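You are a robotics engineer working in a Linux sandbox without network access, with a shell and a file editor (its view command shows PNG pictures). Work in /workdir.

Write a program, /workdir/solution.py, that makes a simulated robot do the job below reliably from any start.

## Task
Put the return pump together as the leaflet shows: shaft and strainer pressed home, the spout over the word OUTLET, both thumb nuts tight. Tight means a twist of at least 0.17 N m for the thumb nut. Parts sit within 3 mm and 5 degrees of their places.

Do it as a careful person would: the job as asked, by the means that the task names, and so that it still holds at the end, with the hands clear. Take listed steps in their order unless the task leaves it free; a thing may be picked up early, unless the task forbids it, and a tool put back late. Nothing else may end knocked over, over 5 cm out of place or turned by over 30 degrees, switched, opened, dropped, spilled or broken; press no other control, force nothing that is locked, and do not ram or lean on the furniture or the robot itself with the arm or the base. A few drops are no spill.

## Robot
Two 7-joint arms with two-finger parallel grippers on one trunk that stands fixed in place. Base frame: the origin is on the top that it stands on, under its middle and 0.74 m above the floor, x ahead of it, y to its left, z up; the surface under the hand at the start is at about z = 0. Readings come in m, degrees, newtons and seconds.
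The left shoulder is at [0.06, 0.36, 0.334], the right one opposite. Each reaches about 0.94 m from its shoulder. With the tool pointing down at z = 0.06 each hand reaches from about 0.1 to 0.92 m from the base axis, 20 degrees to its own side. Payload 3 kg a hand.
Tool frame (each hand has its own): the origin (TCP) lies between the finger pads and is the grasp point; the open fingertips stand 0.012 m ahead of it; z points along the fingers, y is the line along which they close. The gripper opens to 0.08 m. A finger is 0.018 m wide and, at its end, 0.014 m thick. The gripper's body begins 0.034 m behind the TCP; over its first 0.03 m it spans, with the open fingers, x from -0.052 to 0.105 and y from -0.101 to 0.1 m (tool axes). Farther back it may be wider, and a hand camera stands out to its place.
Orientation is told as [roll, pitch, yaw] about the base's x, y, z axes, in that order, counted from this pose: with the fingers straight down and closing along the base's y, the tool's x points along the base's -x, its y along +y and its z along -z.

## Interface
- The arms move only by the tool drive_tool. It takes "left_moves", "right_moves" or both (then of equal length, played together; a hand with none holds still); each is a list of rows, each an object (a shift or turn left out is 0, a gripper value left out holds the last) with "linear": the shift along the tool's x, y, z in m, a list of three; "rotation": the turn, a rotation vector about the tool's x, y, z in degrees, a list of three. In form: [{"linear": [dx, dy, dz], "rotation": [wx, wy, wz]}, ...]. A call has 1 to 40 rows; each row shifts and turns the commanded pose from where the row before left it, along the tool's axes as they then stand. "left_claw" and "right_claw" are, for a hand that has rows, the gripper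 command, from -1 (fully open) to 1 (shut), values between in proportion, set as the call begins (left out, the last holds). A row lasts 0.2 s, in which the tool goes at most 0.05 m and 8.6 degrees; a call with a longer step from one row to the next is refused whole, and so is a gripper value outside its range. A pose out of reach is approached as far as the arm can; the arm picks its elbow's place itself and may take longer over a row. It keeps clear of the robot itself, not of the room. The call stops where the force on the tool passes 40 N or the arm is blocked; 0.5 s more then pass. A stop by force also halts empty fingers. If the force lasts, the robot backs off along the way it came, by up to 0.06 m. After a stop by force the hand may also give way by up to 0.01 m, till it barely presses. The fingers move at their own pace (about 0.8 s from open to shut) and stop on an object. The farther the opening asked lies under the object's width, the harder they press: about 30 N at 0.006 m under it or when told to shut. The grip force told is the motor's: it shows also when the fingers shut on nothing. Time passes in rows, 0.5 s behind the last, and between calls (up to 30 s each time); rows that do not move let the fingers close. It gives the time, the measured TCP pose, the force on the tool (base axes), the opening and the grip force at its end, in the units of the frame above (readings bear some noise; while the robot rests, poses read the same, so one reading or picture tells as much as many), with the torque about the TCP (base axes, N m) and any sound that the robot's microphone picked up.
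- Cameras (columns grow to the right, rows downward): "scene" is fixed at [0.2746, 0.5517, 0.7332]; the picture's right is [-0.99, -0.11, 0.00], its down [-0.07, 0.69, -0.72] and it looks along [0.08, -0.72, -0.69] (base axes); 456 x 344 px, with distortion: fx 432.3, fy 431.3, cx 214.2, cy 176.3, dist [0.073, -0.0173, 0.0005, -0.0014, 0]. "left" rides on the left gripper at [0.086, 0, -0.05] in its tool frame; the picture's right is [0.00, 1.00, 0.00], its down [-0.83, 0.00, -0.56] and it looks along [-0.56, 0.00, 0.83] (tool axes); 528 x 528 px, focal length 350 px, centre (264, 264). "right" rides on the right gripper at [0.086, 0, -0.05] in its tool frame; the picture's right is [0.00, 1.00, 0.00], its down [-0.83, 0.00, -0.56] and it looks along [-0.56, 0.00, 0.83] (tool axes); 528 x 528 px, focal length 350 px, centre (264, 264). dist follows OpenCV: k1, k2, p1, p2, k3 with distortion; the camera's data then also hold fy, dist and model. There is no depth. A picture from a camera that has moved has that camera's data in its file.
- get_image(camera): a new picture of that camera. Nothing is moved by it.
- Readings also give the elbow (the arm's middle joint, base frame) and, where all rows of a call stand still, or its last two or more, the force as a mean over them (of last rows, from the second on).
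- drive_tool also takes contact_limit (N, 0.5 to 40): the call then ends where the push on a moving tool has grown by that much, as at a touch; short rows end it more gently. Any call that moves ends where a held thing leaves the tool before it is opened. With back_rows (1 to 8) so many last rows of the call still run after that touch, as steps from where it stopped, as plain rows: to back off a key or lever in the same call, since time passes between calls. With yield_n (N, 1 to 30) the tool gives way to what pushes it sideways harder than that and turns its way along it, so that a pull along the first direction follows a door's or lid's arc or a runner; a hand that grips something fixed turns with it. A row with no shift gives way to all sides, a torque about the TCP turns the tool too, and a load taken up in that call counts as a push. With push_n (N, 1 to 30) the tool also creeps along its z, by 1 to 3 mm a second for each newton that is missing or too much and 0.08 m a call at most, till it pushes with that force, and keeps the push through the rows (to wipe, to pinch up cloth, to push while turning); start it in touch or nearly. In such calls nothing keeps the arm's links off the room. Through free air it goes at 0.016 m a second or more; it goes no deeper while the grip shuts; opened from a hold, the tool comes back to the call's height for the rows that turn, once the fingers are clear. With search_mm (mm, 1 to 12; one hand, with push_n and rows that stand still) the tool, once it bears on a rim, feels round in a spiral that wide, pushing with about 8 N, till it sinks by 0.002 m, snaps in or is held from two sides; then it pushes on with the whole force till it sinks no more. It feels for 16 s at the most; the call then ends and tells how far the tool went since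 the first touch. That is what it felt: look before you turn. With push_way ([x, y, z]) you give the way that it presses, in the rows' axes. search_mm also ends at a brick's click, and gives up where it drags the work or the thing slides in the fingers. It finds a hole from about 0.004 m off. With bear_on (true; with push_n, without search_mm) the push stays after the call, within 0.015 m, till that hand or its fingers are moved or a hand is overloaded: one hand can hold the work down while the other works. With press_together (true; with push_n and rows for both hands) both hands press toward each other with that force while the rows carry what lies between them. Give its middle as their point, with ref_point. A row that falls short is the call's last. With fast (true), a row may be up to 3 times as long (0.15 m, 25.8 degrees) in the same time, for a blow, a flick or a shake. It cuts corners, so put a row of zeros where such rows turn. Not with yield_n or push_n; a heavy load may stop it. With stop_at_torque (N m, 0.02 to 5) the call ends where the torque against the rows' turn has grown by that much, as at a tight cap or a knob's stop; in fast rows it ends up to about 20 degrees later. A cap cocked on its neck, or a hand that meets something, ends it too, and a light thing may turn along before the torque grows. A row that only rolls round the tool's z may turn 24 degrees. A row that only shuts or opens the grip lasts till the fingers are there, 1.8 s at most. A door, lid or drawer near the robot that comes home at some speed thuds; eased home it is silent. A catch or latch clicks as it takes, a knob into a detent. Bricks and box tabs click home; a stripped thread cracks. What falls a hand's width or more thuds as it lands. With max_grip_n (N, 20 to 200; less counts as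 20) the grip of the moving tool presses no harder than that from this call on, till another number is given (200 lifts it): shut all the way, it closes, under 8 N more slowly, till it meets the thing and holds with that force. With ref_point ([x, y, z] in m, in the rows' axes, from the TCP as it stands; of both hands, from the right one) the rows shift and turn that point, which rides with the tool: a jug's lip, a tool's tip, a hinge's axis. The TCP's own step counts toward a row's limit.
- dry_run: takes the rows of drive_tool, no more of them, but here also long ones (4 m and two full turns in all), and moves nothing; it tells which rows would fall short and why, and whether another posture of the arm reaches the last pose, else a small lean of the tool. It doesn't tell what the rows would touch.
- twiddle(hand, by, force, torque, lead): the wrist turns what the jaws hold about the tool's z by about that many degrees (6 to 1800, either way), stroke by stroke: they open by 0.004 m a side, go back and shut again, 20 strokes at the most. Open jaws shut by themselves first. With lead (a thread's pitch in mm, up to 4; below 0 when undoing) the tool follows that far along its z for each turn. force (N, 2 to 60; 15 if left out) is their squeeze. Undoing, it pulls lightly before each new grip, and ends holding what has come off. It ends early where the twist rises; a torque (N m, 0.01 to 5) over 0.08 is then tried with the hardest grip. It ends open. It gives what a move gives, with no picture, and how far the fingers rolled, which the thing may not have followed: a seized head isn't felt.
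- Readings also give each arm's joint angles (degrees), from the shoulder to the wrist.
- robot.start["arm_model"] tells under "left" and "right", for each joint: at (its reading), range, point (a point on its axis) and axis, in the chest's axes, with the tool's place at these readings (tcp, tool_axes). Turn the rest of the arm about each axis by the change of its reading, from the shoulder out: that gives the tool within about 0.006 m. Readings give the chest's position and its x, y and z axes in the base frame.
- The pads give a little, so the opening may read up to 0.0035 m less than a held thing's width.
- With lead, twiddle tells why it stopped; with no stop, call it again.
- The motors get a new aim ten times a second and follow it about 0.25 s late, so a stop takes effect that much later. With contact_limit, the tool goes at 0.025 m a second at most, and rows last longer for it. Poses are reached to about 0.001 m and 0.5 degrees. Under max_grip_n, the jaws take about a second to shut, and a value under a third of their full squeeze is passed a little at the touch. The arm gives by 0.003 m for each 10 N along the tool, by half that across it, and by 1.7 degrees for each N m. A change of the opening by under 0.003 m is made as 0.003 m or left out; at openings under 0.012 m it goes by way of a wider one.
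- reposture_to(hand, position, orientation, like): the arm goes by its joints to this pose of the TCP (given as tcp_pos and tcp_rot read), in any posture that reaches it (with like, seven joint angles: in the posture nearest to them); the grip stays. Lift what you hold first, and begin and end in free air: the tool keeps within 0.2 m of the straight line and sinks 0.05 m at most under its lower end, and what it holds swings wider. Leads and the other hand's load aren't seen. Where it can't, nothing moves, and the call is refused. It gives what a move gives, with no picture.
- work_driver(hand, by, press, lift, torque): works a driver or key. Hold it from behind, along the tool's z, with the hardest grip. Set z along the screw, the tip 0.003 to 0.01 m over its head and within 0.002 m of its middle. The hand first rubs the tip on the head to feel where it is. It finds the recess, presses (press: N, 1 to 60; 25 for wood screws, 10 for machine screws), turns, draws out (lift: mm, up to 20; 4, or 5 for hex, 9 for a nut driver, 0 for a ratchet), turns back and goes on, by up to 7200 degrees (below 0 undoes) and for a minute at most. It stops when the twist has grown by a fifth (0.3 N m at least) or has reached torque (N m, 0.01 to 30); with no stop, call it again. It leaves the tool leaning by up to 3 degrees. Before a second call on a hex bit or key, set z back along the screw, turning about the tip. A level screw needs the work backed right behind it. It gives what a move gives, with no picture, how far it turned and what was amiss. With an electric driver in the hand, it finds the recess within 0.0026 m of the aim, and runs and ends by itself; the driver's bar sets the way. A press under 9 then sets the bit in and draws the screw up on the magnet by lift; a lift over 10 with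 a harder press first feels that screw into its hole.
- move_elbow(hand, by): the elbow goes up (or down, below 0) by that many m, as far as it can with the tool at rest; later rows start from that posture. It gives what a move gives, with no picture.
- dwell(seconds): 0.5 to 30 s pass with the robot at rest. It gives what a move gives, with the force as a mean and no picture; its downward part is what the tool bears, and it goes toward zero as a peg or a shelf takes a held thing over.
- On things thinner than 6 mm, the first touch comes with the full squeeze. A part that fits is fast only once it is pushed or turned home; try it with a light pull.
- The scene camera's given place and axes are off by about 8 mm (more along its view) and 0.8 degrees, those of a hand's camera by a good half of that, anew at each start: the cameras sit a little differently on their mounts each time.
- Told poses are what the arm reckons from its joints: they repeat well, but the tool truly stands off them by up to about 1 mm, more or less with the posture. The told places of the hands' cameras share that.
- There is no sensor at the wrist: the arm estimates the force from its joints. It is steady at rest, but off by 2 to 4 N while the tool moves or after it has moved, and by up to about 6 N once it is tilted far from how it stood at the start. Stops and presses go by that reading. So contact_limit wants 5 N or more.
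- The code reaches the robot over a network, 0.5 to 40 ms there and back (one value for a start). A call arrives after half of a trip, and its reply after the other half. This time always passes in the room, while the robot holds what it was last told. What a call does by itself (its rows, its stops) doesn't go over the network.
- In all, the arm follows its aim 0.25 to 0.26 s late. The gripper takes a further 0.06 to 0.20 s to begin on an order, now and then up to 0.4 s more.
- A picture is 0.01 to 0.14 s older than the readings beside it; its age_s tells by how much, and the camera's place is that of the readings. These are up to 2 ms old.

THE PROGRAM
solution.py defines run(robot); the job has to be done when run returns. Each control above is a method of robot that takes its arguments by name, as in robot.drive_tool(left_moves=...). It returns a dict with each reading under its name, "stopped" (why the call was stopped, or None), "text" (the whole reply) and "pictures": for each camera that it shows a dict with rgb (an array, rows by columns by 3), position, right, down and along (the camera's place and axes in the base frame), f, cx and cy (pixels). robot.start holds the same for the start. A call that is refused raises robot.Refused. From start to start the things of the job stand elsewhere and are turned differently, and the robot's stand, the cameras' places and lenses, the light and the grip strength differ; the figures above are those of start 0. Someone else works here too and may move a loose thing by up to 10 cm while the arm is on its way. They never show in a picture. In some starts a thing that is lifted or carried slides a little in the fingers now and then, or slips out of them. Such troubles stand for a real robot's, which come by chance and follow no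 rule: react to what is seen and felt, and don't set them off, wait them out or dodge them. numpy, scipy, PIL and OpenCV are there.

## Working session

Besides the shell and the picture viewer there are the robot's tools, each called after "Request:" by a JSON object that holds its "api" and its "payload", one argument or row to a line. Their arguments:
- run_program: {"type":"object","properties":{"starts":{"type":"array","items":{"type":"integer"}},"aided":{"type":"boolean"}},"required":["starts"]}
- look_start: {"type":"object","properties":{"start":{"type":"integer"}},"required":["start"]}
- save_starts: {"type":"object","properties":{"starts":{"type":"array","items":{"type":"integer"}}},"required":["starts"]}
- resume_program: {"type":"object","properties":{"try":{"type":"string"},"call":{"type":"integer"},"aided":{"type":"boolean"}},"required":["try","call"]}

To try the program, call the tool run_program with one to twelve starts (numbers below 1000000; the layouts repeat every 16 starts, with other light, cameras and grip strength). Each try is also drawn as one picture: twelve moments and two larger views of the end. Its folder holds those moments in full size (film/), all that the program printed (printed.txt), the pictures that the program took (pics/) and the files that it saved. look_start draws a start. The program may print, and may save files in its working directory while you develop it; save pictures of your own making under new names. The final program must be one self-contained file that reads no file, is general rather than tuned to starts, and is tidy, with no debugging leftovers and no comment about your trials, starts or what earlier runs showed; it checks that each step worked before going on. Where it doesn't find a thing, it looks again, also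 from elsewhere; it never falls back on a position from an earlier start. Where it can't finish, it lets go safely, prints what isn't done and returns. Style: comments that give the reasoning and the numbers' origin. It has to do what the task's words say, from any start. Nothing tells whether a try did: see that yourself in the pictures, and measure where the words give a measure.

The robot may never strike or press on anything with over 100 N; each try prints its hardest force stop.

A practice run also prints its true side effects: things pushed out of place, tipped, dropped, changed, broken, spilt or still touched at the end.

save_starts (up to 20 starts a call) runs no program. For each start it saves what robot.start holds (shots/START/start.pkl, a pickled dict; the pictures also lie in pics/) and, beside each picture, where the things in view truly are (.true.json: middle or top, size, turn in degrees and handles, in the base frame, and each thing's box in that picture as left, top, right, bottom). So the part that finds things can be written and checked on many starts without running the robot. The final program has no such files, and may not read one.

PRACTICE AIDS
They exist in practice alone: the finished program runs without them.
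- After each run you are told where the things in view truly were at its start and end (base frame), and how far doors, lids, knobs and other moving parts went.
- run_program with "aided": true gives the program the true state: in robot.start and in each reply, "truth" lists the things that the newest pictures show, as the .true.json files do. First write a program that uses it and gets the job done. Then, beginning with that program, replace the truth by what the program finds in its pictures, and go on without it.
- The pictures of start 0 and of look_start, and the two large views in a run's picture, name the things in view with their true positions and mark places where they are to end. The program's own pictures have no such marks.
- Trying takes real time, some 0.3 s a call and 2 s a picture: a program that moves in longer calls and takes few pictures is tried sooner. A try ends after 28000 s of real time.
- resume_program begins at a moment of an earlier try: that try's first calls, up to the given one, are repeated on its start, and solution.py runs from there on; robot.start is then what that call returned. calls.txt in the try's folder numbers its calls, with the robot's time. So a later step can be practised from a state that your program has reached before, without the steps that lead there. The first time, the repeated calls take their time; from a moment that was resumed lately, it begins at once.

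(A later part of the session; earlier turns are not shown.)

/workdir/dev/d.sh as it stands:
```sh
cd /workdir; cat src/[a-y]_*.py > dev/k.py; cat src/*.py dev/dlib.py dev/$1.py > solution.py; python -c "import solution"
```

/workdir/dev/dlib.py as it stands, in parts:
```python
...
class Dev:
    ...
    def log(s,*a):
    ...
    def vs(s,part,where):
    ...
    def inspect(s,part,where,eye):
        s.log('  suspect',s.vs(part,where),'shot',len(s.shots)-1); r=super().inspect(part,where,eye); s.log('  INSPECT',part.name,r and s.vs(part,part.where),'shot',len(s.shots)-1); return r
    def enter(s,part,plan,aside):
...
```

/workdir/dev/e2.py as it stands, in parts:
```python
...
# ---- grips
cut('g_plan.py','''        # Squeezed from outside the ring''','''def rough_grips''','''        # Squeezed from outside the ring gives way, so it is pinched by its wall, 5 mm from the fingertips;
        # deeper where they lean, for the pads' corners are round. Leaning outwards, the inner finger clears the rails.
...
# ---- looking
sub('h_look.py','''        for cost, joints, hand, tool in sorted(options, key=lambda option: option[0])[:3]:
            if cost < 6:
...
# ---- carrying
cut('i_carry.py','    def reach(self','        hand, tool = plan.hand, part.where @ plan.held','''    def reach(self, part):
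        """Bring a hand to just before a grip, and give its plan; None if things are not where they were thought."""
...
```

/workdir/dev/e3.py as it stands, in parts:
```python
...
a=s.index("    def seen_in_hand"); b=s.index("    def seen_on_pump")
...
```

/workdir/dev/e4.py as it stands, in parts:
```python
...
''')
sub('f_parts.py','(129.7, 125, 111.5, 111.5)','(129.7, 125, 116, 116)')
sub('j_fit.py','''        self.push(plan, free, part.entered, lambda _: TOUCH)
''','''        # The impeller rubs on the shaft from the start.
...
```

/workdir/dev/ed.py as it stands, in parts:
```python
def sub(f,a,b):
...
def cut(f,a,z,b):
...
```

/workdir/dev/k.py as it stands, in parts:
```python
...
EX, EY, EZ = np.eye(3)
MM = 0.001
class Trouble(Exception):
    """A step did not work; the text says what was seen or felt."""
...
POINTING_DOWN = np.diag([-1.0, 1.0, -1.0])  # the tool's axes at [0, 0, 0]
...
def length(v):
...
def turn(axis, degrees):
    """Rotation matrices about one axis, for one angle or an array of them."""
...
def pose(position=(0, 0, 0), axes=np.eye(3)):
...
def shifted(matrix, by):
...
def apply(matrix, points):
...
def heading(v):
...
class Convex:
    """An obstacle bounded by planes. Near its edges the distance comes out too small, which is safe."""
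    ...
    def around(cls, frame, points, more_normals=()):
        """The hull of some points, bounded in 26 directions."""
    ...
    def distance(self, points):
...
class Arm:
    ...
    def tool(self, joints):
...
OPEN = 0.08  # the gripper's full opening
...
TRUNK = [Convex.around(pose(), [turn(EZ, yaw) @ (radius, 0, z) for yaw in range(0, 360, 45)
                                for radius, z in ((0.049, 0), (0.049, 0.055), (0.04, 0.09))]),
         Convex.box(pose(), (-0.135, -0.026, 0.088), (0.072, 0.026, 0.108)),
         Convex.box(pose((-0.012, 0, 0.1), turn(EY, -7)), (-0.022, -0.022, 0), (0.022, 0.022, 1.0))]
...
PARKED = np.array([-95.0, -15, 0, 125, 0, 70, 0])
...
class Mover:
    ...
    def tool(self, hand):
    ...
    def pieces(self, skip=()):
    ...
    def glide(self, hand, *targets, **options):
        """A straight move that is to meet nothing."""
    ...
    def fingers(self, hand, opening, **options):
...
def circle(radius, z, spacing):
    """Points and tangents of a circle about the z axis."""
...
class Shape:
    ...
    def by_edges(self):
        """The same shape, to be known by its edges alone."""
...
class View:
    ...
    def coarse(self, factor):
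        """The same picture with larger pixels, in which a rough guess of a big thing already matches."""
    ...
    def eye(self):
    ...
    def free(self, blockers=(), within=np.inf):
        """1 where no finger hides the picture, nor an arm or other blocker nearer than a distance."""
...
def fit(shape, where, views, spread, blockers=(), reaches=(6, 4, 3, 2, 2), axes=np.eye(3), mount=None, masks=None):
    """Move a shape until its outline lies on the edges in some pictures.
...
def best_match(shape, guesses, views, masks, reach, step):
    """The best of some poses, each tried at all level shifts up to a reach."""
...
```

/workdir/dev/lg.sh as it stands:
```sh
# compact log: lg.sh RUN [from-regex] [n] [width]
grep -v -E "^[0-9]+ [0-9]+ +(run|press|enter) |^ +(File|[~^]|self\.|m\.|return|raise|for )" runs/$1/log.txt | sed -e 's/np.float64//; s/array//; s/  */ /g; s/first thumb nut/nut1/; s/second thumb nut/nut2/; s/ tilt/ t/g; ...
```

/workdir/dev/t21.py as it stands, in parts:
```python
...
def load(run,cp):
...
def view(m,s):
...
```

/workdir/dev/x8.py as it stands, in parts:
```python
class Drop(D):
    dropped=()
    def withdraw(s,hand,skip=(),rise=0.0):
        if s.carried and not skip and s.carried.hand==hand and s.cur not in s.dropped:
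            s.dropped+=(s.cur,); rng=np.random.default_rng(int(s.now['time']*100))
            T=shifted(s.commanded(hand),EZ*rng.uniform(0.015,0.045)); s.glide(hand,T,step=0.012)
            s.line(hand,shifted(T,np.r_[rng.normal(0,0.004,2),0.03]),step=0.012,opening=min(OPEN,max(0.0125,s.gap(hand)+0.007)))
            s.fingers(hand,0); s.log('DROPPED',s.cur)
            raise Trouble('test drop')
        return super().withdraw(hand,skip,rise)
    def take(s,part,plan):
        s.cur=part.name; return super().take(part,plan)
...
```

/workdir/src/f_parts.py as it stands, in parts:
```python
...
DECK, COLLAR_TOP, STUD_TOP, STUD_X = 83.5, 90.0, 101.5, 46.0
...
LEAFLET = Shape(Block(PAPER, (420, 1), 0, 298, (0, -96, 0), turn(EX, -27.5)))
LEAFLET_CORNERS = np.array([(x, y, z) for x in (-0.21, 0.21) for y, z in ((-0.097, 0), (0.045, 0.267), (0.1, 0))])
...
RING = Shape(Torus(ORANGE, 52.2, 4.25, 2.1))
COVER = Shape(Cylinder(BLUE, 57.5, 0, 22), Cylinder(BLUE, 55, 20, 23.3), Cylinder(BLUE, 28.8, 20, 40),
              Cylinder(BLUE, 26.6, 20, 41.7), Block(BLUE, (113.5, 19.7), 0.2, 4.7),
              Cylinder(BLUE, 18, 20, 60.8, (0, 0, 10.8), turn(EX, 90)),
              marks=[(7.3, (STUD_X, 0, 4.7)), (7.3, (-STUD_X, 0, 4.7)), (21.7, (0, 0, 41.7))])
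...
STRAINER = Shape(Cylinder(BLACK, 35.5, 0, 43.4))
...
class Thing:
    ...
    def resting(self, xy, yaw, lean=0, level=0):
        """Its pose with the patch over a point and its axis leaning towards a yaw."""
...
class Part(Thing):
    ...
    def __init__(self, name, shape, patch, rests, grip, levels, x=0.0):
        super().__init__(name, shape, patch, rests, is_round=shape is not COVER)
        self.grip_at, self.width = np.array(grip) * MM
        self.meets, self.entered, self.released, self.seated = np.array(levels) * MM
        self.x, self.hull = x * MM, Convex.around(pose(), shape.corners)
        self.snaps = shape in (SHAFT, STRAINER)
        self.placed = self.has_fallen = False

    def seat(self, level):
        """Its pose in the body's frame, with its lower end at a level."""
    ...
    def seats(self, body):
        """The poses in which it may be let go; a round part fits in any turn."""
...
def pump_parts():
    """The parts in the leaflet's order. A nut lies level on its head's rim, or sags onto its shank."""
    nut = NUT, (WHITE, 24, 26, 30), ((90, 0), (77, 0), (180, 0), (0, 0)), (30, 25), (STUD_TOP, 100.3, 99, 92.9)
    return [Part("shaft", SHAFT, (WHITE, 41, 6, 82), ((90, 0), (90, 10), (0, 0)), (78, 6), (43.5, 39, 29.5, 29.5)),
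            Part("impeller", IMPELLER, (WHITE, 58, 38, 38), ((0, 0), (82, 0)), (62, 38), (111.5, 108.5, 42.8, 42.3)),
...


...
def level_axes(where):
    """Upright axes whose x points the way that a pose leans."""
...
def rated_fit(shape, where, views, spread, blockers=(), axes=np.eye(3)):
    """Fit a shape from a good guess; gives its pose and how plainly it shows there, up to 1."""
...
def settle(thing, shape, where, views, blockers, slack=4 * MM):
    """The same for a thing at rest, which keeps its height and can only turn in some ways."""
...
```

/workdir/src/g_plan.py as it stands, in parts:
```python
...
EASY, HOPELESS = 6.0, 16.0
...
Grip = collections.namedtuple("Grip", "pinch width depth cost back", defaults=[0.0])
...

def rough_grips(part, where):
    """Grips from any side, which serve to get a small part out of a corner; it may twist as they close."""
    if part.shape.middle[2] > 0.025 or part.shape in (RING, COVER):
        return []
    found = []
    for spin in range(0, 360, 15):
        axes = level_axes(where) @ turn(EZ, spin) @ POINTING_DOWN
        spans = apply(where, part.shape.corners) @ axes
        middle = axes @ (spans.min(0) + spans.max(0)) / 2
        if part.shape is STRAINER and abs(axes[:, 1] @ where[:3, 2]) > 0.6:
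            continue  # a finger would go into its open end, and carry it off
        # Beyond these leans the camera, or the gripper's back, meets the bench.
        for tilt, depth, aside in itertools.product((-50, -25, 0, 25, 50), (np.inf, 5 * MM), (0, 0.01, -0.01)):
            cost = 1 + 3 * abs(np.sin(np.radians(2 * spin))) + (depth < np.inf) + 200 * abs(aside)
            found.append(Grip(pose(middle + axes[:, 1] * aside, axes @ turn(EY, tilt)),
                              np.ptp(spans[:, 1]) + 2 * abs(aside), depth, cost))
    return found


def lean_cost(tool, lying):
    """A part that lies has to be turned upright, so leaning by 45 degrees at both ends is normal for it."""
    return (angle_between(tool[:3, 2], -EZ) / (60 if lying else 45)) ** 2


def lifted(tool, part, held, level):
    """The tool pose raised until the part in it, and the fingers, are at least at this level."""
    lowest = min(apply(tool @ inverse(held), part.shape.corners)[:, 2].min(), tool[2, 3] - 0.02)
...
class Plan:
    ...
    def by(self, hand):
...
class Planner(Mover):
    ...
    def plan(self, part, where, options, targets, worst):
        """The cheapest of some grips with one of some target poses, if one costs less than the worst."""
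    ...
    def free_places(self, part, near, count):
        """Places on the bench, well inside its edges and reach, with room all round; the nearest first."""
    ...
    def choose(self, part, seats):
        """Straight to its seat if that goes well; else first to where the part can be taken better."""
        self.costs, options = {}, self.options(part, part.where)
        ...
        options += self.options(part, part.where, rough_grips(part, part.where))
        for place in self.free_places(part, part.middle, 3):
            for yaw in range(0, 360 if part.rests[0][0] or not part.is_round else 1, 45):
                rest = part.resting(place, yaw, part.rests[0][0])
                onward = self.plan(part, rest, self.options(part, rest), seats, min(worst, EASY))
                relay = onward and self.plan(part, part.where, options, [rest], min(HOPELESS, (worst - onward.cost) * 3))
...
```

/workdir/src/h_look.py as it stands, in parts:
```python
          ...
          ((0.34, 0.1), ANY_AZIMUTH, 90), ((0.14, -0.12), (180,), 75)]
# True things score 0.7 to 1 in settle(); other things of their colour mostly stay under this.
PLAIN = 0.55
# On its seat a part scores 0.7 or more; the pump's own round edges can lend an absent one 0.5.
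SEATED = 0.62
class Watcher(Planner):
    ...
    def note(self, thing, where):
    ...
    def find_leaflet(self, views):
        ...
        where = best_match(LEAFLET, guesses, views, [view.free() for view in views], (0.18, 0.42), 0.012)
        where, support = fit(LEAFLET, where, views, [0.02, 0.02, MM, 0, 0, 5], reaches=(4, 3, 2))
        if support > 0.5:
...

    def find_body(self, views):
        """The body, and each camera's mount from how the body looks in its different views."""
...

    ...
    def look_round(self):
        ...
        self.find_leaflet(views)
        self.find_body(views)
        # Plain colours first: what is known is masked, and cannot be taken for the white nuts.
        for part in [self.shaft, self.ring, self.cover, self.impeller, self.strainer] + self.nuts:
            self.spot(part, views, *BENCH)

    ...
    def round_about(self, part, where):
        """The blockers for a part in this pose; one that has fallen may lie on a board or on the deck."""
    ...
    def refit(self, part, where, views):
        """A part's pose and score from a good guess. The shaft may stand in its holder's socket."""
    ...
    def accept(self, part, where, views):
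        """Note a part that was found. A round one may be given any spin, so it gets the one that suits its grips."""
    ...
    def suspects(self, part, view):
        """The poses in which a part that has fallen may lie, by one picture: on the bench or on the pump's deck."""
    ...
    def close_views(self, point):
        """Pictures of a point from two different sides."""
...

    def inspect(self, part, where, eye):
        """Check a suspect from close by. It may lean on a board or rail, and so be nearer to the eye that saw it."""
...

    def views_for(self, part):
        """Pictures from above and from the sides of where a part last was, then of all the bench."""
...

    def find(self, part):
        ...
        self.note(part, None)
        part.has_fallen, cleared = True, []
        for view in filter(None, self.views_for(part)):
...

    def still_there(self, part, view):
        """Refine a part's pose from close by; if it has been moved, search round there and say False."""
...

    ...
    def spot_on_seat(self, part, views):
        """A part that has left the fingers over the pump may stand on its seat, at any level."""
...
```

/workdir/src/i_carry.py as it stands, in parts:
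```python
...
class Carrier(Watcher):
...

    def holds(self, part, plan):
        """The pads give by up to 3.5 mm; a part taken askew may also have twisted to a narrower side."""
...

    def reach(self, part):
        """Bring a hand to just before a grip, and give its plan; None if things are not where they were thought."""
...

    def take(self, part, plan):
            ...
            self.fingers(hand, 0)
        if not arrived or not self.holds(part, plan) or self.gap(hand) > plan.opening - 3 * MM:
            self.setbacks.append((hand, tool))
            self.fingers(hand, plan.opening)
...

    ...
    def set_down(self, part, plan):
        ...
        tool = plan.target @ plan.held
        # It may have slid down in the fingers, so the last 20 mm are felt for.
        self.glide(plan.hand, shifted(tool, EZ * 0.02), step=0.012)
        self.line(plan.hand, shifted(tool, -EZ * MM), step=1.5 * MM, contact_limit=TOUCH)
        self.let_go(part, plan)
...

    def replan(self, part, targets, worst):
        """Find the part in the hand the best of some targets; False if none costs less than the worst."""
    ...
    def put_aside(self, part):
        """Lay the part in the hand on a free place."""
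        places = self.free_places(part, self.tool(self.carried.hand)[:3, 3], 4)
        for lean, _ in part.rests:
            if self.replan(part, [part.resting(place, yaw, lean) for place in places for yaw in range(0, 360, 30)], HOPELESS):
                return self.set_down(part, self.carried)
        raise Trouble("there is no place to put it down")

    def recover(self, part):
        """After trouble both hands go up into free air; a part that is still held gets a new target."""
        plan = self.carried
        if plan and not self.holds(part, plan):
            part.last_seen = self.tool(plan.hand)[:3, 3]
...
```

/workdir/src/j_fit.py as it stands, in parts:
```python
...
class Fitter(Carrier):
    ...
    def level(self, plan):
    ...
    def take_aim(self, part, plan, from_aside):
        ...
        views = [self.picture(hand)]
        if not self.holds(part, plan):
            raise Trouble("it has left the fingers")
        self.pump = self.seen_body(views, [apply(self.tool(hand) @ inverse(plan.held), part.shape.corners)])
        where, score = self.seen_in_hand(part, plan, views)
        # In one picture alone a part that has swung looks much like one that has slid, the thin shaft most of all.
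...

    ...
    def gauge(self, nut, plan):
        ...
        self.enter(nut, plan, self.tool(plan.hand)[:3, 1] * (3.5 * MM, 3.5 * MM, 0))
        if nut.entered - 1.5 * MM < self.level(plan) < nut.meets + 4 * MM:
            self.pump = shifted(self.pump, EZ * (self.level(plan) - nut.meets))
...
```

```bash
cd /workdir/dev && cat > e1.py <<'E'
from ed import *
# ---- holding
cut('i_carry.py','    def holds(self, part, plan):','    def reach(self, part):','''    def holds(self, hand):
        """Whether anything is between the shut fingers: empty ones read 0, a pinched ring 2 mm or more."""
        if self.now[hand + "_grasp_force"] < 10:
            self.fingers(hand, 0)  # a stop by force halts the fingers where they are
        return self.gap(hand) > MM

    def check_hold(self, plan):
        """The pads give by up to 3.5 mm. A part that is only to be laid elsewhere may be held in any way."""
        if not self.holds(plan.hand):
            raise Trouble("it has left the fingers")
        gap = self.gap(plan.hand)
        if not plan.is_relay and not min(0.7 * plan.width, plan.width - 4 * MM) < gap < plan.width + 4 * MM:
            plan.is_relay = True
            raise Trouble("it sits askew in the fingers")

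''')
sub('i_carry.py','''        if not arrived or not self.holds(part, plan) or self.gap(hand) > plan.opening - 3 * MM:
''','''        narrowest = 0.3 * part.width if plan.is_relay else min(0.7 * part.width, part.width - 3.5 * MM)
        if not arrived or not narrowest < self.gap(hand) < min(plan.width + 4 * MM, plan.opening - 3 * MM):
''')
sub('i_carry.py','''        if not self.holds(part, plan):
            raise Trouble("it has left the fingers")

    def let_go''','''        self.check_hold(plan)

    def let_go''')
sub('i_carry.py','''        # It may have slid down in the fingers, so the last 20 mm are felt for.
        self.glide(plan.hand, shifted(tool, EZ * 0.02), step=0.012)
''','''        # It may have slid or swung down in the fingers, so the last 40 mm are felt for.
        self.glide(plan.hand, shifted(tool, EZ * 0.04), step=0.012)
''')
cut('i_carry.py','        places = self.free_places(part, self.tool(self.carried.hand)[:3, 3], 4)','    def recover','''        places = self.free_places(part, self.tool(self.carried.hand)[:3, 3], 4)
        self.carried.is_relay = True
        for lean, _ in part.rests:
            rests = [part.resting(place, yaw, lean) for place in places for yaw in range(0, 360, 30)]
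            if self.replan(part, rests, HOPELESS):
                return self.set_down(part, self.carried)
        raise Trouble("there is no place to put it down")

''')
sub('i_carry.py','if plan and not self.holds(part, plan):','if plan and not self.holds(plan.hand):')
sub('j_fit.py','''        if not self.holds(part, plan):
            raise Trouble("it has left the fingers")
''','''        self.check_hold(plan)
''')
# ---- nut levels
sub('f_parts.py','(STUD_TOP, 100.3, 99, 92.9)','(102.8, 101.0, 99, 92.9)')
sub('j_fit.py','if nut.entered - 1.5 * MM < self.level(plan) < nut.meets + 4 * MM:','if nut.meets - 2.3 * MM < self.level(plan) < nut.meets + 4 * MM:')
# ---- leaflet
cut('h_look.py','        where, support = fit(LEAFLET, where, views, [0.02','    def find_body','''        self.fit_leaflet(where, views, 0.01)

    def fit_leaflet(self, where, views, error):
        """As an obstacle it is widened by what the fit may be off."""
        where, support = fit(LEAFLET, where, views, [0.02, 0.02, 0, 0, 0, 5], reaches=(4, 3, 2))
        if support > 0.5:
            self.leaflet = where
            corners = LEAFLET_CORNERS + np.sign(LEAFLET_CORNERS) * error
            self.obstacles["leaflet"] = [Convex.around(where, corners, [(0, -0.267, 0.142), (0, 0.267, 0.055)])]

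''')
sub('h_look.py','''        self.find_body(views)
        # Plain''','''        self.find_body(views)
        if self.leaflet is not None:
            self.fit_leaflet(self.leaflet, [view.coarse(2) for view in views], 4 * MM)  # the mounts are known now
        # Plain''')
# ---- rough grips
cut('g_plan.py','def rough_grips(part, where):','def lean_cost','''def rough_grips(part, where):
    """Grips from any side, which serve to get a lying part out of a corner; it may twist as they close."""
    if abs(where[2, 2]) > 0.9 or part.shape in (RING, COVER):
        return []
    skin = apply(where, np.vstack([circle(solid.radius, z, 1)[0] for solid in part.shape.on_its_side.solids
                                   for z in np.linspace(solid.bottom, solid.top, 15)]))
    middle, found = part.shape.middle[2], []
    # Beyond these leans the camera, or the gripper's back, meets the bench.
    for spin, tilt in itertools.product(range(0, 360, 15), (-50, -25, 0, 25, 50)):
        axes = level_axes(where) @ turn(EZ, spin) @ POINTING_DOWN @ turn(EY, tilt)
        lengthwise = abs(axes[:, 1] @ where[:3, 2]) > 0.6
        if part.shape is STRAINER and lengthwise:
            continue  # a finger would go into its open end, and carry it off
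        for along in (0, 0.01 - middle, middle - 0.01) if middle > 0.025 and not lengthwise else (0,):
            point = apply(where, EZ * (middle + along))
            local = (skin - point) @ axes
            between_pads = local[np.abs(local[:, 0]) < 0.011, 1]
            for depth, aside in itertools.product((np.inf, 5 * MM), (0, 0.01, -0.01)):
                width = np.ptp(between_pads) + 2 * abs(aside)
                centre = point + axes[:, 1] * ((between_pads.min() + between_pads.max()) / 2 + aside)
                cost = 1 + 3 * abs(np.sin(np.radians(2 * spin))) + (depth < np.inf) + 200 * abs(aside) + 30 * abs(along)
                found += [Grip(pose(centre, axes), width, depth, cost)] * int(width < OPEN - 0.012)
    return found


''')
sub('g_plan.py','''        for place in self.free_places(part, part.middle, 3):
            for yaw in range(0, 360 if part.rests[0][0] or not part.is_round else 1, 45):
                rest = part.resting(place, yaw, part.rests[0][0])
''','''        # What lies is laid down again, and the rest as it was at first.
        lean = next((lean for lean, _ in part.rests if lean % 180 and abs(part.where[2, 2]) < 0.9), part.rests[0][0])
        for place in self.free_places(part, part.middle, 3):
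            for yaw in range(0, 360 if lean or not part.is_round else 1, 45):
                rest = part.resting(place, yaw, lean)
''')
E
python e1.py && sh build.sh && cat > t36.py <<'E'
# Monte Carlo: is there a plan for a part that has fallen near its start place?
from t21 import *
RUNS={}
for r in sorted(glob.glob('../runs/0[34]*_start*')):
    if glob.glob(r+'/cp_look.pkl'): RUNS[int(r.split('start')[1])]=r
def world(s,k):
    m=load(RUNS[s],'look'); m.now.update({'left_joint angles':PARKED,'right_joint angles':PARKED})
    corners=LEAFLET_CORNERS+np.sign(LEAFLET_CORNERS)*0.004
    m.obstacles["leaflet"]=[Convex.around(m.leaflet,corners,[(0,-0.267,0.142),(0,0.267,0.055)])]
    for p in m.parts[:k]: m.note(p,m.body.where@p.seat(p.seated)); p.placed=True
    return m
def drop(m,p,rng,sigma,rests):
    for _ in range(200):
        lean=rests[rng.integers(len(rests))]
        w=p.resting(p.middle[:2]+rng.normal(0,sigma,2),rng.uniform(0,360),lean); c=apply(w,p.shape.corners)
        room=min(q.distance(c+EZ*MM).min() for q in m.pieces([p.name])+TRUNK)
        foot=min(length(c[:,:2]-a.shoulder[:2]+[dx,0]).min()-r for a in m.arms.values() for dx,r in ((0,0.065),(0.07,0.085)))
        if room>0 and foot>0: return w
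if __name__=='__main__':
    k=int(sys.argv[1]); rests=eval(sys.argv[2]); n=int(sys.argv[3]); rng=np.random.default_rng(k)
    for s in sorted(RUNS):
        out=[]
        for i in range(n):
            m=world(s,k); p=m.parts[k]
            if p.where is None: continue
            w=drop(m,p,rng,0.035,rests)
            if w is None: continue
            m.note(p,w); t=time.time(); pl=m.choose(p,p.seats(m.body.where))
            out.append((f"{pl.cost:.0f}{pl.hand[0]}{'R' if pl.is_relay else ''}" if pl else f'NONE{(p.middle[:2]*1000).round()}y{heading(w[:3,2]):.0f}')+f'({time.time()-t:.0f}s)')
        print(s,*out,flush=True)
E
(timeout 500 python t36.py 1 "[82]" 2 > /tmp/a.txt &  timeout 500 python t36.py 0 "[90]" 2 > /tmp/b.txt; wait); cat /tmp/a.txt; echo; cat /tmp/b.txt
```

```text
0 3r(1s) 3r(1s)
1 3r(1s) 3r(1s)
2 10rR(16s) 2rR(12s)
3 4rR(6s) 6l(1s)
4 3rR(5s) 3r(1s)
5 3l(1s) 3r(1s)
6 2rR(5s) 3rR(5s)
7 2rR(7s) 4r(0s)
8 2rR(4s) 7rR(17s)
9 1lR(3s) 1lR(4s)
10 2rR(4s) 4r(1s)
11 5l(0s) 3l(1s)
12 8r(20s) 8rR(20s)
13 5l(1s) 5rR(18s)
14 1lR(3s) 1lR(3s)
15 3r(0s) 5rR(26s)

0 8rR(15s) 5r(1s)
1 4rR(7s) NONE[135. 304.]y-136(9s)
2 3lR(4s) 4l(0s)
3 4l(0s) 7l(1s)
4 NONE[ 92. 285.]y5(12s) NONE[ 93. 248.]y-139(4s)
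5 5l(1s) 5l(1s)
6 NONE[ 48. 563.]y104(3s) 5lR(6s)
7 4l(0s) 4rR(5s)
8 9rR(13s) 3rR(2s)
9 4rR(2s) NONE[ 92. 209.]y176(10s)
10 4rR(5s) 7rR(15s)
11 7rR(11s) 3rR(3s)
12 2rR(2s) 10rR(4s)
13 15lR(3s) NONE[209. 585.]y-150(3s)
14 NONE[133. 281.]y-117(5s) 11rR(10s)
15 4lR(4s) 4lR(18s)
```

```bash
cd /workdir/dev && cat > e2.py <<'E'
from ed import *
sub('f_parts.py','''        self.x, self.hull = x * MM, Convex.around(pose(), shape.corners)
''','''        self.x, self.hull = x * MM, Convex.around(pose(), shape.corners)
        self.skin = np.vstack([apply(solid.frame, solid.corners * (1, 1, 0) + EZ * z)
                               for solid in shape.on_its_side.solids
                               for z in np.linspace(solid.corners[0, 2], solid.corners[-1, 2], 15)])
''')
cut('g_plan.py','    skin = apply(where, np.vstack([circle(solid.radius','    # Beyond these leans','''    skin, middle, found = apply(where, part.skin), part.shape.middle[2], []
''')
sub('h_look.py','''# True things score 0.7 to 1 in settle(); other things of their colour mostly stay under this.
PLAIN = 0.55
''','''# True things mostly score 0.7 to 1 in settle(); other things of their colour mostly stay under 0.55.
SURE, PLAIN = 0.7, 0.55
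''')
cut('h_look.py','    def inspect(self, part, where, eye):','    def views_for','''    def can_rest(self, part, where):
        """A part that has fallen neither floats nor lies inside anything else."""
        skin = apply(where, part.skin)
        clearance = min([skin[:, 2].min()] + [piece.distance(skin).min() for piece in self.pieces([part.name])])
        return -3.5 * MM < clearance < 5 * MM

    def inspect(self, part, where, eye):
        """A suspect's score, pose and pictures from close by. If it leans on a board, it is nearer to the eye."""
        middle, lying = apply(where, part.shape.middle), abs(where[2, 2]) < 0.9
        views = self.close_views(middle)
        if not views:
            return 0.0, where, views
        best, score = self.refit(part, where, views)
        if part is self.shaft and not lying:
            return score, best, views
        score *= self.can_rest(part, best)
        if len(views) > 1 and score < 0.85:
            axes, blockers = level_axes(where), self.round_about(part, where)
            guesses = [pose(middle + (eye - middle) * rise / (eye - middle)[2],
                            axes @ turn(EX, roll) @ turn(EY, pitch) @ axes.T) @ pose(-middle) @ where
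                       for rise in np.arange(0, 0.022, 0.003) for pitch in range(-18, 19, 6)
                       for roll in ((0,) if lying else range(-18, 19, 9))]
            small = [view.coarse(2) for view in views]
            masks = [view.free(blockers, length(middle - view.eye[:3, 3])) for view in small]
            for shape in (part.shape, part.shape.by_edges()):
                guess = best_match(shape, guesses, small, masks, 4.5 * MM, 1.5 * MM)
                leaning, rating = rated_fit(shape, guess, views, [2 * MM] * 3 + [4 * (not lying), 4, 4], blockers, axes)
                if rating - 0.05 > score and self.can_rest(part, leaning):
                    best, score = leaning, rating - 0.05
        return score, best, views

''')
cut('h_look.py','        part.has_fallen, cleared = True, []','    def still_there','''        part.has_fallen, inspected, best = True, [], (0.0,)
        for count, view in enumerate(filter(None, self.views_for(part))):
            if self.spot_on_seat(part, [view]):
                return
            for where in self.suspects(part, view)[:3]:
                middle = apply(where, part.shape.middle)
                if best[0] < SURE and sum(length(middle - place) < 0.02 for place in inspected) < 2:
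                    best = max(best, self.inspect(part, where, view.eye[:3, 3]), key=lambda found: found[0])
                    inspected.append(middle)
            # The more places have shown nothing better, the more a fair match counts.
            if best[0] > SURE - 0.025 * count and best[0] > PLAIN:
                return self.accept(part, *best[1:])
        raise Trouble(f"the {part.name} was not found")

''')
E
python e2.py && python - <<'E'
s=open('/workdir/dev/dlib.py').read()
s=s.replace("s.log('  INSPECT',part.name,r and s.vs(part,part.where),'shot',len(s.shots)-1)","s.log('  INSPECT',part.name,round(r[0],2),s.vs(part,r[1]),'shot',len(s.shots)-1)")
open('/workdir/dev/dlib.py','w').write(s)
s=open('/workdir/dev/x8.py').read()
s=s.replace("    dropped=()\n","    dropped=('shaft',)\n")
open('/workdir/dev/x8.py','w').write(s)
E
sh d.sh x8
```

```text
(no output)
```

Request:
{"api": "run_program", "payload": {
  "starts": [0,2,5,10],
  "aided": true
}}

```text
start 0: the program ran to its end; ended at 1728 s after 908 calls; force stops 0; side effects: none; picture: runs/045_start0/film.png
truly, at the start (base frame, m): impeller middle [0.296, 0.044, 0.033], turned -42.0 degrees; orange seal ring middle [0.145, 0.077, 0.021], turned -74.0 degrees; blue pump cover middle [0.142, -0.193, 0.021], turned 61.0 degrees; ceramic shaft middle [0.119, 0.166, 0.051], turned -74.0 degrees; thumb nut middle [0.285, -0.353, 0.013], turned 62.0 degrees; thumb nut middle [0.237, -0.427, 0.013], turned 158.0 degrees; intake strainer middle [0.447, -0.345, 0.018], turned 138.0 degrees; leaflet middle [0.577, -0.037, 0.133], turned -106.0 degrees
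truly, at the end (base frame, m): blue pump cover middle [0.274, -0.119, 0.109], turned -90.0 degrees; thumb nut middle [0.29, -0.074, 0.112], turned -103.0 degrees; thumb nut middle [0.147, -0.264, 0.011], turned -154.0 degrees; intake strainer middle [0.447, -0.345, 0.018], turned 138.0 degrees; leaflet middle [0.577, -0.037, 0.133], turned -106.0 degrees
impeller: test drop
seal ring: test drop
cover: test drop
first thumb nut: test drop
second thumb nut: test drop
second thumb nut: the right hand did not arrive: stopped in row 8 (right hand): the held thing left the tool; the commanded pose is now the measured one
second thumb nut: no grip on it is in reach
second thumb nut: no grip on it is in reach
second thumb nut: no grip on it is in reach
second thumb nut: no grip on it is in reach
second thumb nut: no grip on it is in reach
second thumb nut: no grip on it is in reach
second thumb nut: no grip on it is in reach
second thumb nut: no grip on it is in reach
second thumb nut: no grip on it is in reach
FAILED Trouble('the second thumb nut could not be fitted')
['second thumb nut not fitted', 'strainer not fitted', 'first thumb nut not tight', 'second thumb nut not tight']

start 2: the program ran to its end; ended at 1551 s after 1042 calls; force stops 0; side effects: none; picture: runs/045_start2/film.png
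truly, at the start (base frame, m): impeller middle [0.207, 0.318, 0.033], turned 159.0 degrees; orange seal ring middle [0.353, 0.368, 0.021], turned -109.0 degrees; ceramic shaft middle [0.384, 0.456, 0.051], turned -109.0 degrees; thumb nut middle [0.24, -0.003, 0.013], turned 83.0 degrees; thumb nut middle [0.084, -0.039, 0.013], turned 64.0 degrees; intake strainer middle [0.373, -0.022, 0.018], turned 35.0 degrees; leaflet middle [0.62, 0.069, 0.133], turned -95.0 degrees; pump parts holder middle [0.365, 0.401, 0.014], turned -109.0 degrees
truly, at the end (base frame, m): orange seal ring middle [0.29, 0.179, 0.086], turned -148.0 degrees; blue pump cover middle [0.274, 0.18, 0.109], turned -90.0 degrees; thumb nut middle [0.29, 0.134, 0.111], turned -106.0 degrees; thumb nut middle [0.29, 0.226, 0.111], turned 84.0 degrees; intake strainer middle [0.29, 0.18, 0.138], turned -29.0 degrees; pump parts holder middle [0.365, 0.401, 0.014], turned -109.0 degrees; leaflet middle [0.62, 0.069, 0.133], turned -95.0 degrees
impeller: test drop
seal ring: test drop
cover: test drop
first thumb nut: test drop
first thumb nut: the left hand did not arrive: stopped in row 8 (left hand): the held thing left the tool; the commanded pose is now the measured one
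second thumb nut: test drop
strainer: test drop
done

start 5: the program ran to its end; ended at 738 s after 462 calls; force stops 0; side effects: none; picture: runs/045_start5/film.png
truly, at the start (base frame, m): impeller middle [0.353, 0.256, 0.033], turned 103.0 degrees; orange seal ring middle [0.215, 0.32, 0.021], turned -85.0 degrees; blue pump cover middle [0.437, -0.024, 0.021], turned -79.0 degrees; ceramic shaft middle [0.207, 0.413, 0.051], turned -85.0 degrees; thumb nut middle [0.168, 0.04, 0.013], turned 136.0 degrees; thumb nut middle [0.36, -0.229, 0.013], turned 160.0 degrees; intake strainer middle [0.281, -0.266, 0.018], turned 120.0 degrees; leaflet middle [0.62, -0.053, 0.133], turned -93.0 degrees
truly, at the end (base frame, m): impeller middle [0.29, 0.03, 0.077], turned 54.0 degrees; orange seal ring middle [0.289, 0.029, 0.086], turned -121.0 degrees; blue pump cover middle [0.275, 0.03, 0.11], turned -90.0 degrees; ceramic shaft middle [0.29, 0.03, 0.071], turned -78.0 degrees; thumb nut middle [0.168, 0.119, 0.018], turned 132.0 degrees; thumb nut middle [0.36, -0.229, 0.013], turned 160.0 degrees; intake strainer middle [0.281, -0.266, 0.018], turned 120.0 degrees; pump parts holder middle [0.212, 0.355, 0.014], turned -85.0 degrees
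impeller: test drop
seal ring: test drop
cover: the fingers did not get hold of it
cover: test drop
first thumb nut: test drop
first thumb nut: no grip on it is in reach
first thumb nut: no grip on it is in reach
first thumb nut: no grip on it is in reach
first thumb nut: no grip on it is in reach
first thumb nut: no grip on it is in reach
first thumb nut: no grip on it is in reach
first thumb nut: no grip on it is in reach
first thumb nut: no grip on it is in reach
first thumb nut: no grip on it is in reach
first thumb nut: no grip on it is in reach
FAILED Trouble('the first thumb nut could not be fitted')
['first thumb nut not fitted', 'second thumb nut not fitted', 'strainer not fitted', 'first thumb nut not tight', 'second thumb nut not tight']

start 10: the program ran to its end; ended at 1801 s after 1189 calls; force stops 0; side effects: none; picture: runs/045_start10/film.png
truly, at the start (base frame, m): orange seal ring middle [0.268, 0.167, 0.021], turned -70.0 degrees; blue pump cover middle [0.362, -0.246, 0.021], turned 170.0 degrees; ceramic shaft middle [0.236, 0.254, 0.051], turned -70.0 degrees; thumb nut middle [0.235, -0.33, 0.013], turned 140.0 degrees; thumb nut middle [0.256, -0.389, 0.013], turned -138.0 degrees; intake strainer middle [0.237, -0.255, 0.018], turned 132.0 degrees; leaflet middle [0.563, 0.057, 0.133], turned -81.0 degrees
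truly, at the end (base frame, m): blue pump cover middle [0.274, -0.02, 0.109], turned -91.0 degrees; thumb nut middle [0.29, -0.066, 0.111], turned 57.0 degrees; thumb nut middle [0.29, 0.026, 0.111], turned 7.0 degrees; intake strainer middle [0.29, -0.02, 0.138], turned 75.0 degrees; leaflet middle [0.563, 0.057, 0.133], turned -81.0 degrees; pump parts holder middle [0.256, 0.193, 0.014], turned -70.0 degrees
impeller: test drop
seal ring: test drop
cover: test drop
first thumb nut: test drop
second thumb nut: test drop
strainer: test drop
done
```

```bash
cd /workdir && sh dev/lg.sh 045_start0 "DROPPED second" 22 190; echo; sh dev/lg.sh 045_start5 "DROPPED first" 10 190; echo; sh dev/lg.sh 045_start2 "DROPPED impeller" 28 190
```

```text
155 274 DROPPED impeller
155 274 TAKE gap 0.0
155 274 TROUBLE impeller test drop ['take', 'take', 'take', 'withdraw']
165 294 onpump impeller 1 0.21 [ 0. -0. 0.] est [289.9 180.5 83.1] t 0.2 | err [-83.9 137.5 -50.1] t 0 z [0.0, 0.066] shot 25
165 294 suspect est [206.3 318.2 32.5] t 0.0 | err [-0.3 -0.2 0.5] t 0 z [0.0, 0.066] shot 25
178 321 refit impeller 0.92 est [205.8 319.6 33.1] t 0.0 | err [ 0.2 -1.6 -0.1] t 0 z [0.0, 0.066] shot 27
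178 321 INSPECT impeller 0.92 est [205.8 319.6 33.1] t 0.0 | err [ 0.2 -1.6 -0.1] t 0 z [0.0, 0.066] shot 27
178 321 PLAN impeller [205.8 319.6 33.1] ((2.1), 'right', 'tilt', 30, 'camera down', 'w', 38, '', '', ([289.8, 180.5, 43.1]))
183 329 refit impeller 0.88 est [204.7 319.4 33.3] t 0.0 | err [ 1.3 -1.4 -0.3] t 0 z [0.0, 0.066] shot 28
186 330 refit impeller 0.81 est [204.9 319.3 33.6] t 0.0 | err [ 1.1 -1.3 -0.6] t 0 z [0.0, 0.066] shot 29
188 336 shut right 0.0363 [204.6 319.3 66.4]
191 339 TAKE gap 0.0363
197 344 inhand 1 0.62 est [291. 180.1 156.5] t 0.4 | err [-0. -1.1 -1.5] t 0 z [0.122, 0.188] moved(tool) [ 1. -0.5 -0.5] [-0.1 0.1 0. ] pump [-0. 0.5 0.6] shot 30
201 350 ! enter right [289.3 181.9 175.2] F [-1.46, 1.51, 4.7] T 0.15 gap 0.0363 stopped in row 9 (right hand): the force on the tool changed by as much as was asked; the 
205 356 ENTER True aside [0. 0.] F [-0.5 -0.1 8.2] level 108.3 off [0.8 0.4]
227 396 PRESS True level 42.5
232 401 onpump impeller 1 0.95 [-0.8 -0.1 1.1] est [289.7 181.3 76.2] t 0.0 | err [ 0.3 -1.3 -0.2] t 0 z [0.043, 0.109] shot 31
232 401 CHECKPOINT 1 cpu 59
232 401 PLAN seal ring [352.7 368.3 21. ] ((2.8), 'right', 'tilt', 0, 'camera up', 'w', 5, '', '', ([289.8, 180.5, 113.3]))
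236 413 refit seal ring 0.99 est [352.5 369. 20.9] t 0.0 | err [ 0.5 -1. 0.1] t 0 z [0.019, 0.023] shot 32
239 415 refit seal ring 0.99 est [352.3 369. 20.8] t 0.0 | err [ 0.7 -1. 0.2] t 0 z [0.019, 0.023] shot 33
241 421 shut right 0.0051 [343.5 344.5 27.9]
245 425 shut right 0.0 [336.8 350.6 97.3]
245 425 DROPPED seal ring
245 425 TAKE gap 0.0
245 425 TROUBLE seal ring test drop ['take', 'take', 'take', 'withdraw']
251 431 onpump seal ring 1 0.48 [ 0.3 -0.2 0.2] est [289.7 180.2 88.5] t 0.4 | err [ 62.3 186.8 -67.5] t 0 z [0.019, 0.023] shot 34
251 431 suspect est [351. 369.1 2.1] t 0.0 | err [ 1. -2.1 18.9] t 0 z [0.019, 0.023] shot 34
```

```bash
cd /workdir && for r in 0 5 10; do sh dev/lg.sh 045_start$r "DROPPED impeller" 60 170 | awk '/CHECKPOINT/{exit} {print}' | grep -v -E "refit|suspect"; echo; done
```

```text
157 267 DROPPED impeller
157 267 TAKE gap 0.0
157 267 TROUBLE impeller test drop ['take', 'take', 'take', 'withdraw']
160 270 onpump impeller 1 0.32 [ 0. 0. -0.1] est [ 289.9 -119.7 78.4] t 0.3 | err [ 6.1 163.7 -45.4] t 0 z [0.0, 0.066] shot 25
167 282 INSPECT impeller 0.89 est [296.3 44.2 33. ] t 0.0 | err [-0.3 -0.2 -0. ] t 0 z [0.0, 0.066] shot 27
167 282 PLAN impeller [296.3 44.2 33. ] ((1.1), 'left', 'tilt', 15, 'camera up', 'w', 38, '', '', ([ 289.9, -119.9, 42.6]))
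176 297 shut left 0.0376 [296.3 44.4 64.2]
179 301 TAKE gap 0.0376
187 307 inhand 1 0.76 est [ 289.7 -119.9 155.9] t 0.5 | err [ 0.3 -0.1 0.1] t 0 z [0.123, 0.189] moved(tool) [-0.4 -0.1 -0.2] [-0.1 0.2 -0. ] pump [0.3 0.1 0.1] shot 30
194 318 ENTER True aside [0. 0.] F [1. 2.4 8.3] level 107.6 off [-0.2 -1. ]
215 356 PRESS True level 42.7
220 361 onpump impeller 1 0.95 [0.3 0.3 0.8] est [ 289.8 -120.3 75.3] t 0.6 | err [0.2 0.3 0.7] t 0 z [0.042, 0.109] shot 31

154 250 DROPPED impeller
154 250 TAKE gap 0.0
154 250 TROUBLE impeller test drop ['take', 'take', 'take', 'withdraw']
157 253 onpump impeller 1 0.16 [ 0. 0. -0.] est [291.3 29.8 86.3] t 0.1 | err [ 62.7 226.2 -53.3] t 0 z [0.0, 0.066] shot 25
163 263 INSPECT impeller 0.92 est [355.4 256.2 33.4] t 0.0 | err [-1.4 -0.2 -0.4] t 0 z [0.0, 0.066] shot 27
163 263 PLAN impeller [355.4 256.2 33.4] ((1.0), 'right', 'tilt', 0, 'camera up', 'w', 38, '', '', ([291.2, 29.8, 43.3]))
172 276 shut right 0.0367 [355.3 255.3 63.3]
175 279 TAKE gap 0.0367
181 284 inhand 1 0.77 est [292.2 31.3 156.5] t 0.1 | err [-0.2 -0.3 -0.5] t 0 z [0.122, 0.189] moved(tool) [-1.3 -0.6 -0.4] [-0.1 0.2 -0. ] pump [-0.2 -0.1 0.1] shot 30
185 291 ! enter right [290.5 28.5 172.3] F ('inst', [-0.9, -0.1, 2.9]) T 0.05 gap 0.0367 stopped in row 8 (right hand): the force on the tool changed by as much as was as
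193 301 ENTER True aside [0. 0.] F [-1.4 0. 10.4] level 108.4 off [0.4 1.6]
218 345 PRESS True level 42.7
223 350 onpump impeller 1 0.97 [0.3 0.2 2.4] est [291.2 30.1 77.7] t 1.1 | err [-1.2 -0.1 -0.7] t 1 z [0.044, 0.111] shot 31

204 347 DROPPED impeller
204 347 TAKE gap 0.0
204 347 TROUBLE impeller test drop ['take', 'take', 'take', 'withdraw']
215 365 onpump impeller 1 0.0 [-0. 0. -0.] est [289.6 -20.2 74.5] t 0.0 | err [-218.6 247.2 -58.5] t 82 z [-0.006, 0.039] shot 37
231 395 INSPECT impeller 0.64 est [ 69.6 227.3 17. ] t 81.6 | err [ 1.4 -0.3 -1. ] t 82 z [-0.006, 0.039] shot 39
237 403 onpump impeller 1 0.0 [-0. 0. -0.] est [289.6 -20.2 74.5] t 0.0 | err [-218.6 247.2 -58.5] t 82 z [-0.006, 0.039] shot 40
247 418 INSPECT impeller 0.53 est [ 71.3 224.6 16.9] t 82.0 | err [-0.3 2.4 -0.9] t 82 z [-0.006, 0.039] shot 42
254 431 onpump impeller 1 0.0 [-0. 0. -0.] est [289.6 -20.2 74.5] t 0.0 | err [-218.6 247.2 -58.5] t 82 z [-0.006, 0.039] shot 43
257 437 onpump impeller 1 0.12 [ 0. -0. 0.] est [289.5 -20.3 78.6] t 0.1 | err [-218.5 247.3 -62.6] t 82 z [-0.006, 0.039] shot 44
264 449 INSPECT impeller 0.19 est [311.9 26.8 102.9] t 71.0 | err [-240.9 200.2 -86.9] t 82 z [-0.006, 0.039] shot 46
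278 473 INSPECT impeller 0.0 est [272. 153.8 17.1] t 82.1 | err [-201. 73.2 -1.1] t 82 z [-0.006, 0.039] shot 48
278 473 PLAN impeller [ 69.6 227.3 17. ] ((6.1), 'right', 'tilt', 107, 'camera down', 'w', 25, '', 'relay', ([350. , 267.4, 12.5]))
288 510 shut right 0.0248 [ 85.1 209.7 24.3]
291 514 TAKE gap 0.0248
308 541 PLAN impeller [349.7 235.4 17.1] ((3.0), 'right', 'tilt', 60, 'camera up', 'w', 38, '', '', ([289.6, -20.2, 42.5]))
318 557 shut right 0.037 [350.9 204.2 20.8]
321 560 TAKE gap 0.037
331 570 inhand 1 0.93 est [289. -20.8 154.4] t 0.7 | err [ 1. -0.2 -0.4] t 1 z [0.121, 0.187] moved(tool) [-1. -0.2 0.9] [-0.2 -0.7 -0.3] pump [-0.5 -0.3 0.2] shot 54
335 576 ! enter right [290.6 -19.3 173.1] F ('inst', [-0.6, 1.8, -1.0]) T 0.22 gap 0.037 stopped in row 7 (right hand): the force on the tool changed by as much as was as
341 584 ENTER True aside [0. 0.] F [-1.8 0.4 10.8] level 108.1 off [ 0.9 -0. ]
363 624 PRESS True level 42.2
368 629 onpump impeller 1 1.0 [ 0.1 0.3 -0. ] est [289.9 -20.2 74.5] t 0.2 | err [ 0.1 0.2 -0.5] t 1 z [0.041, 0.108] shot 55
```

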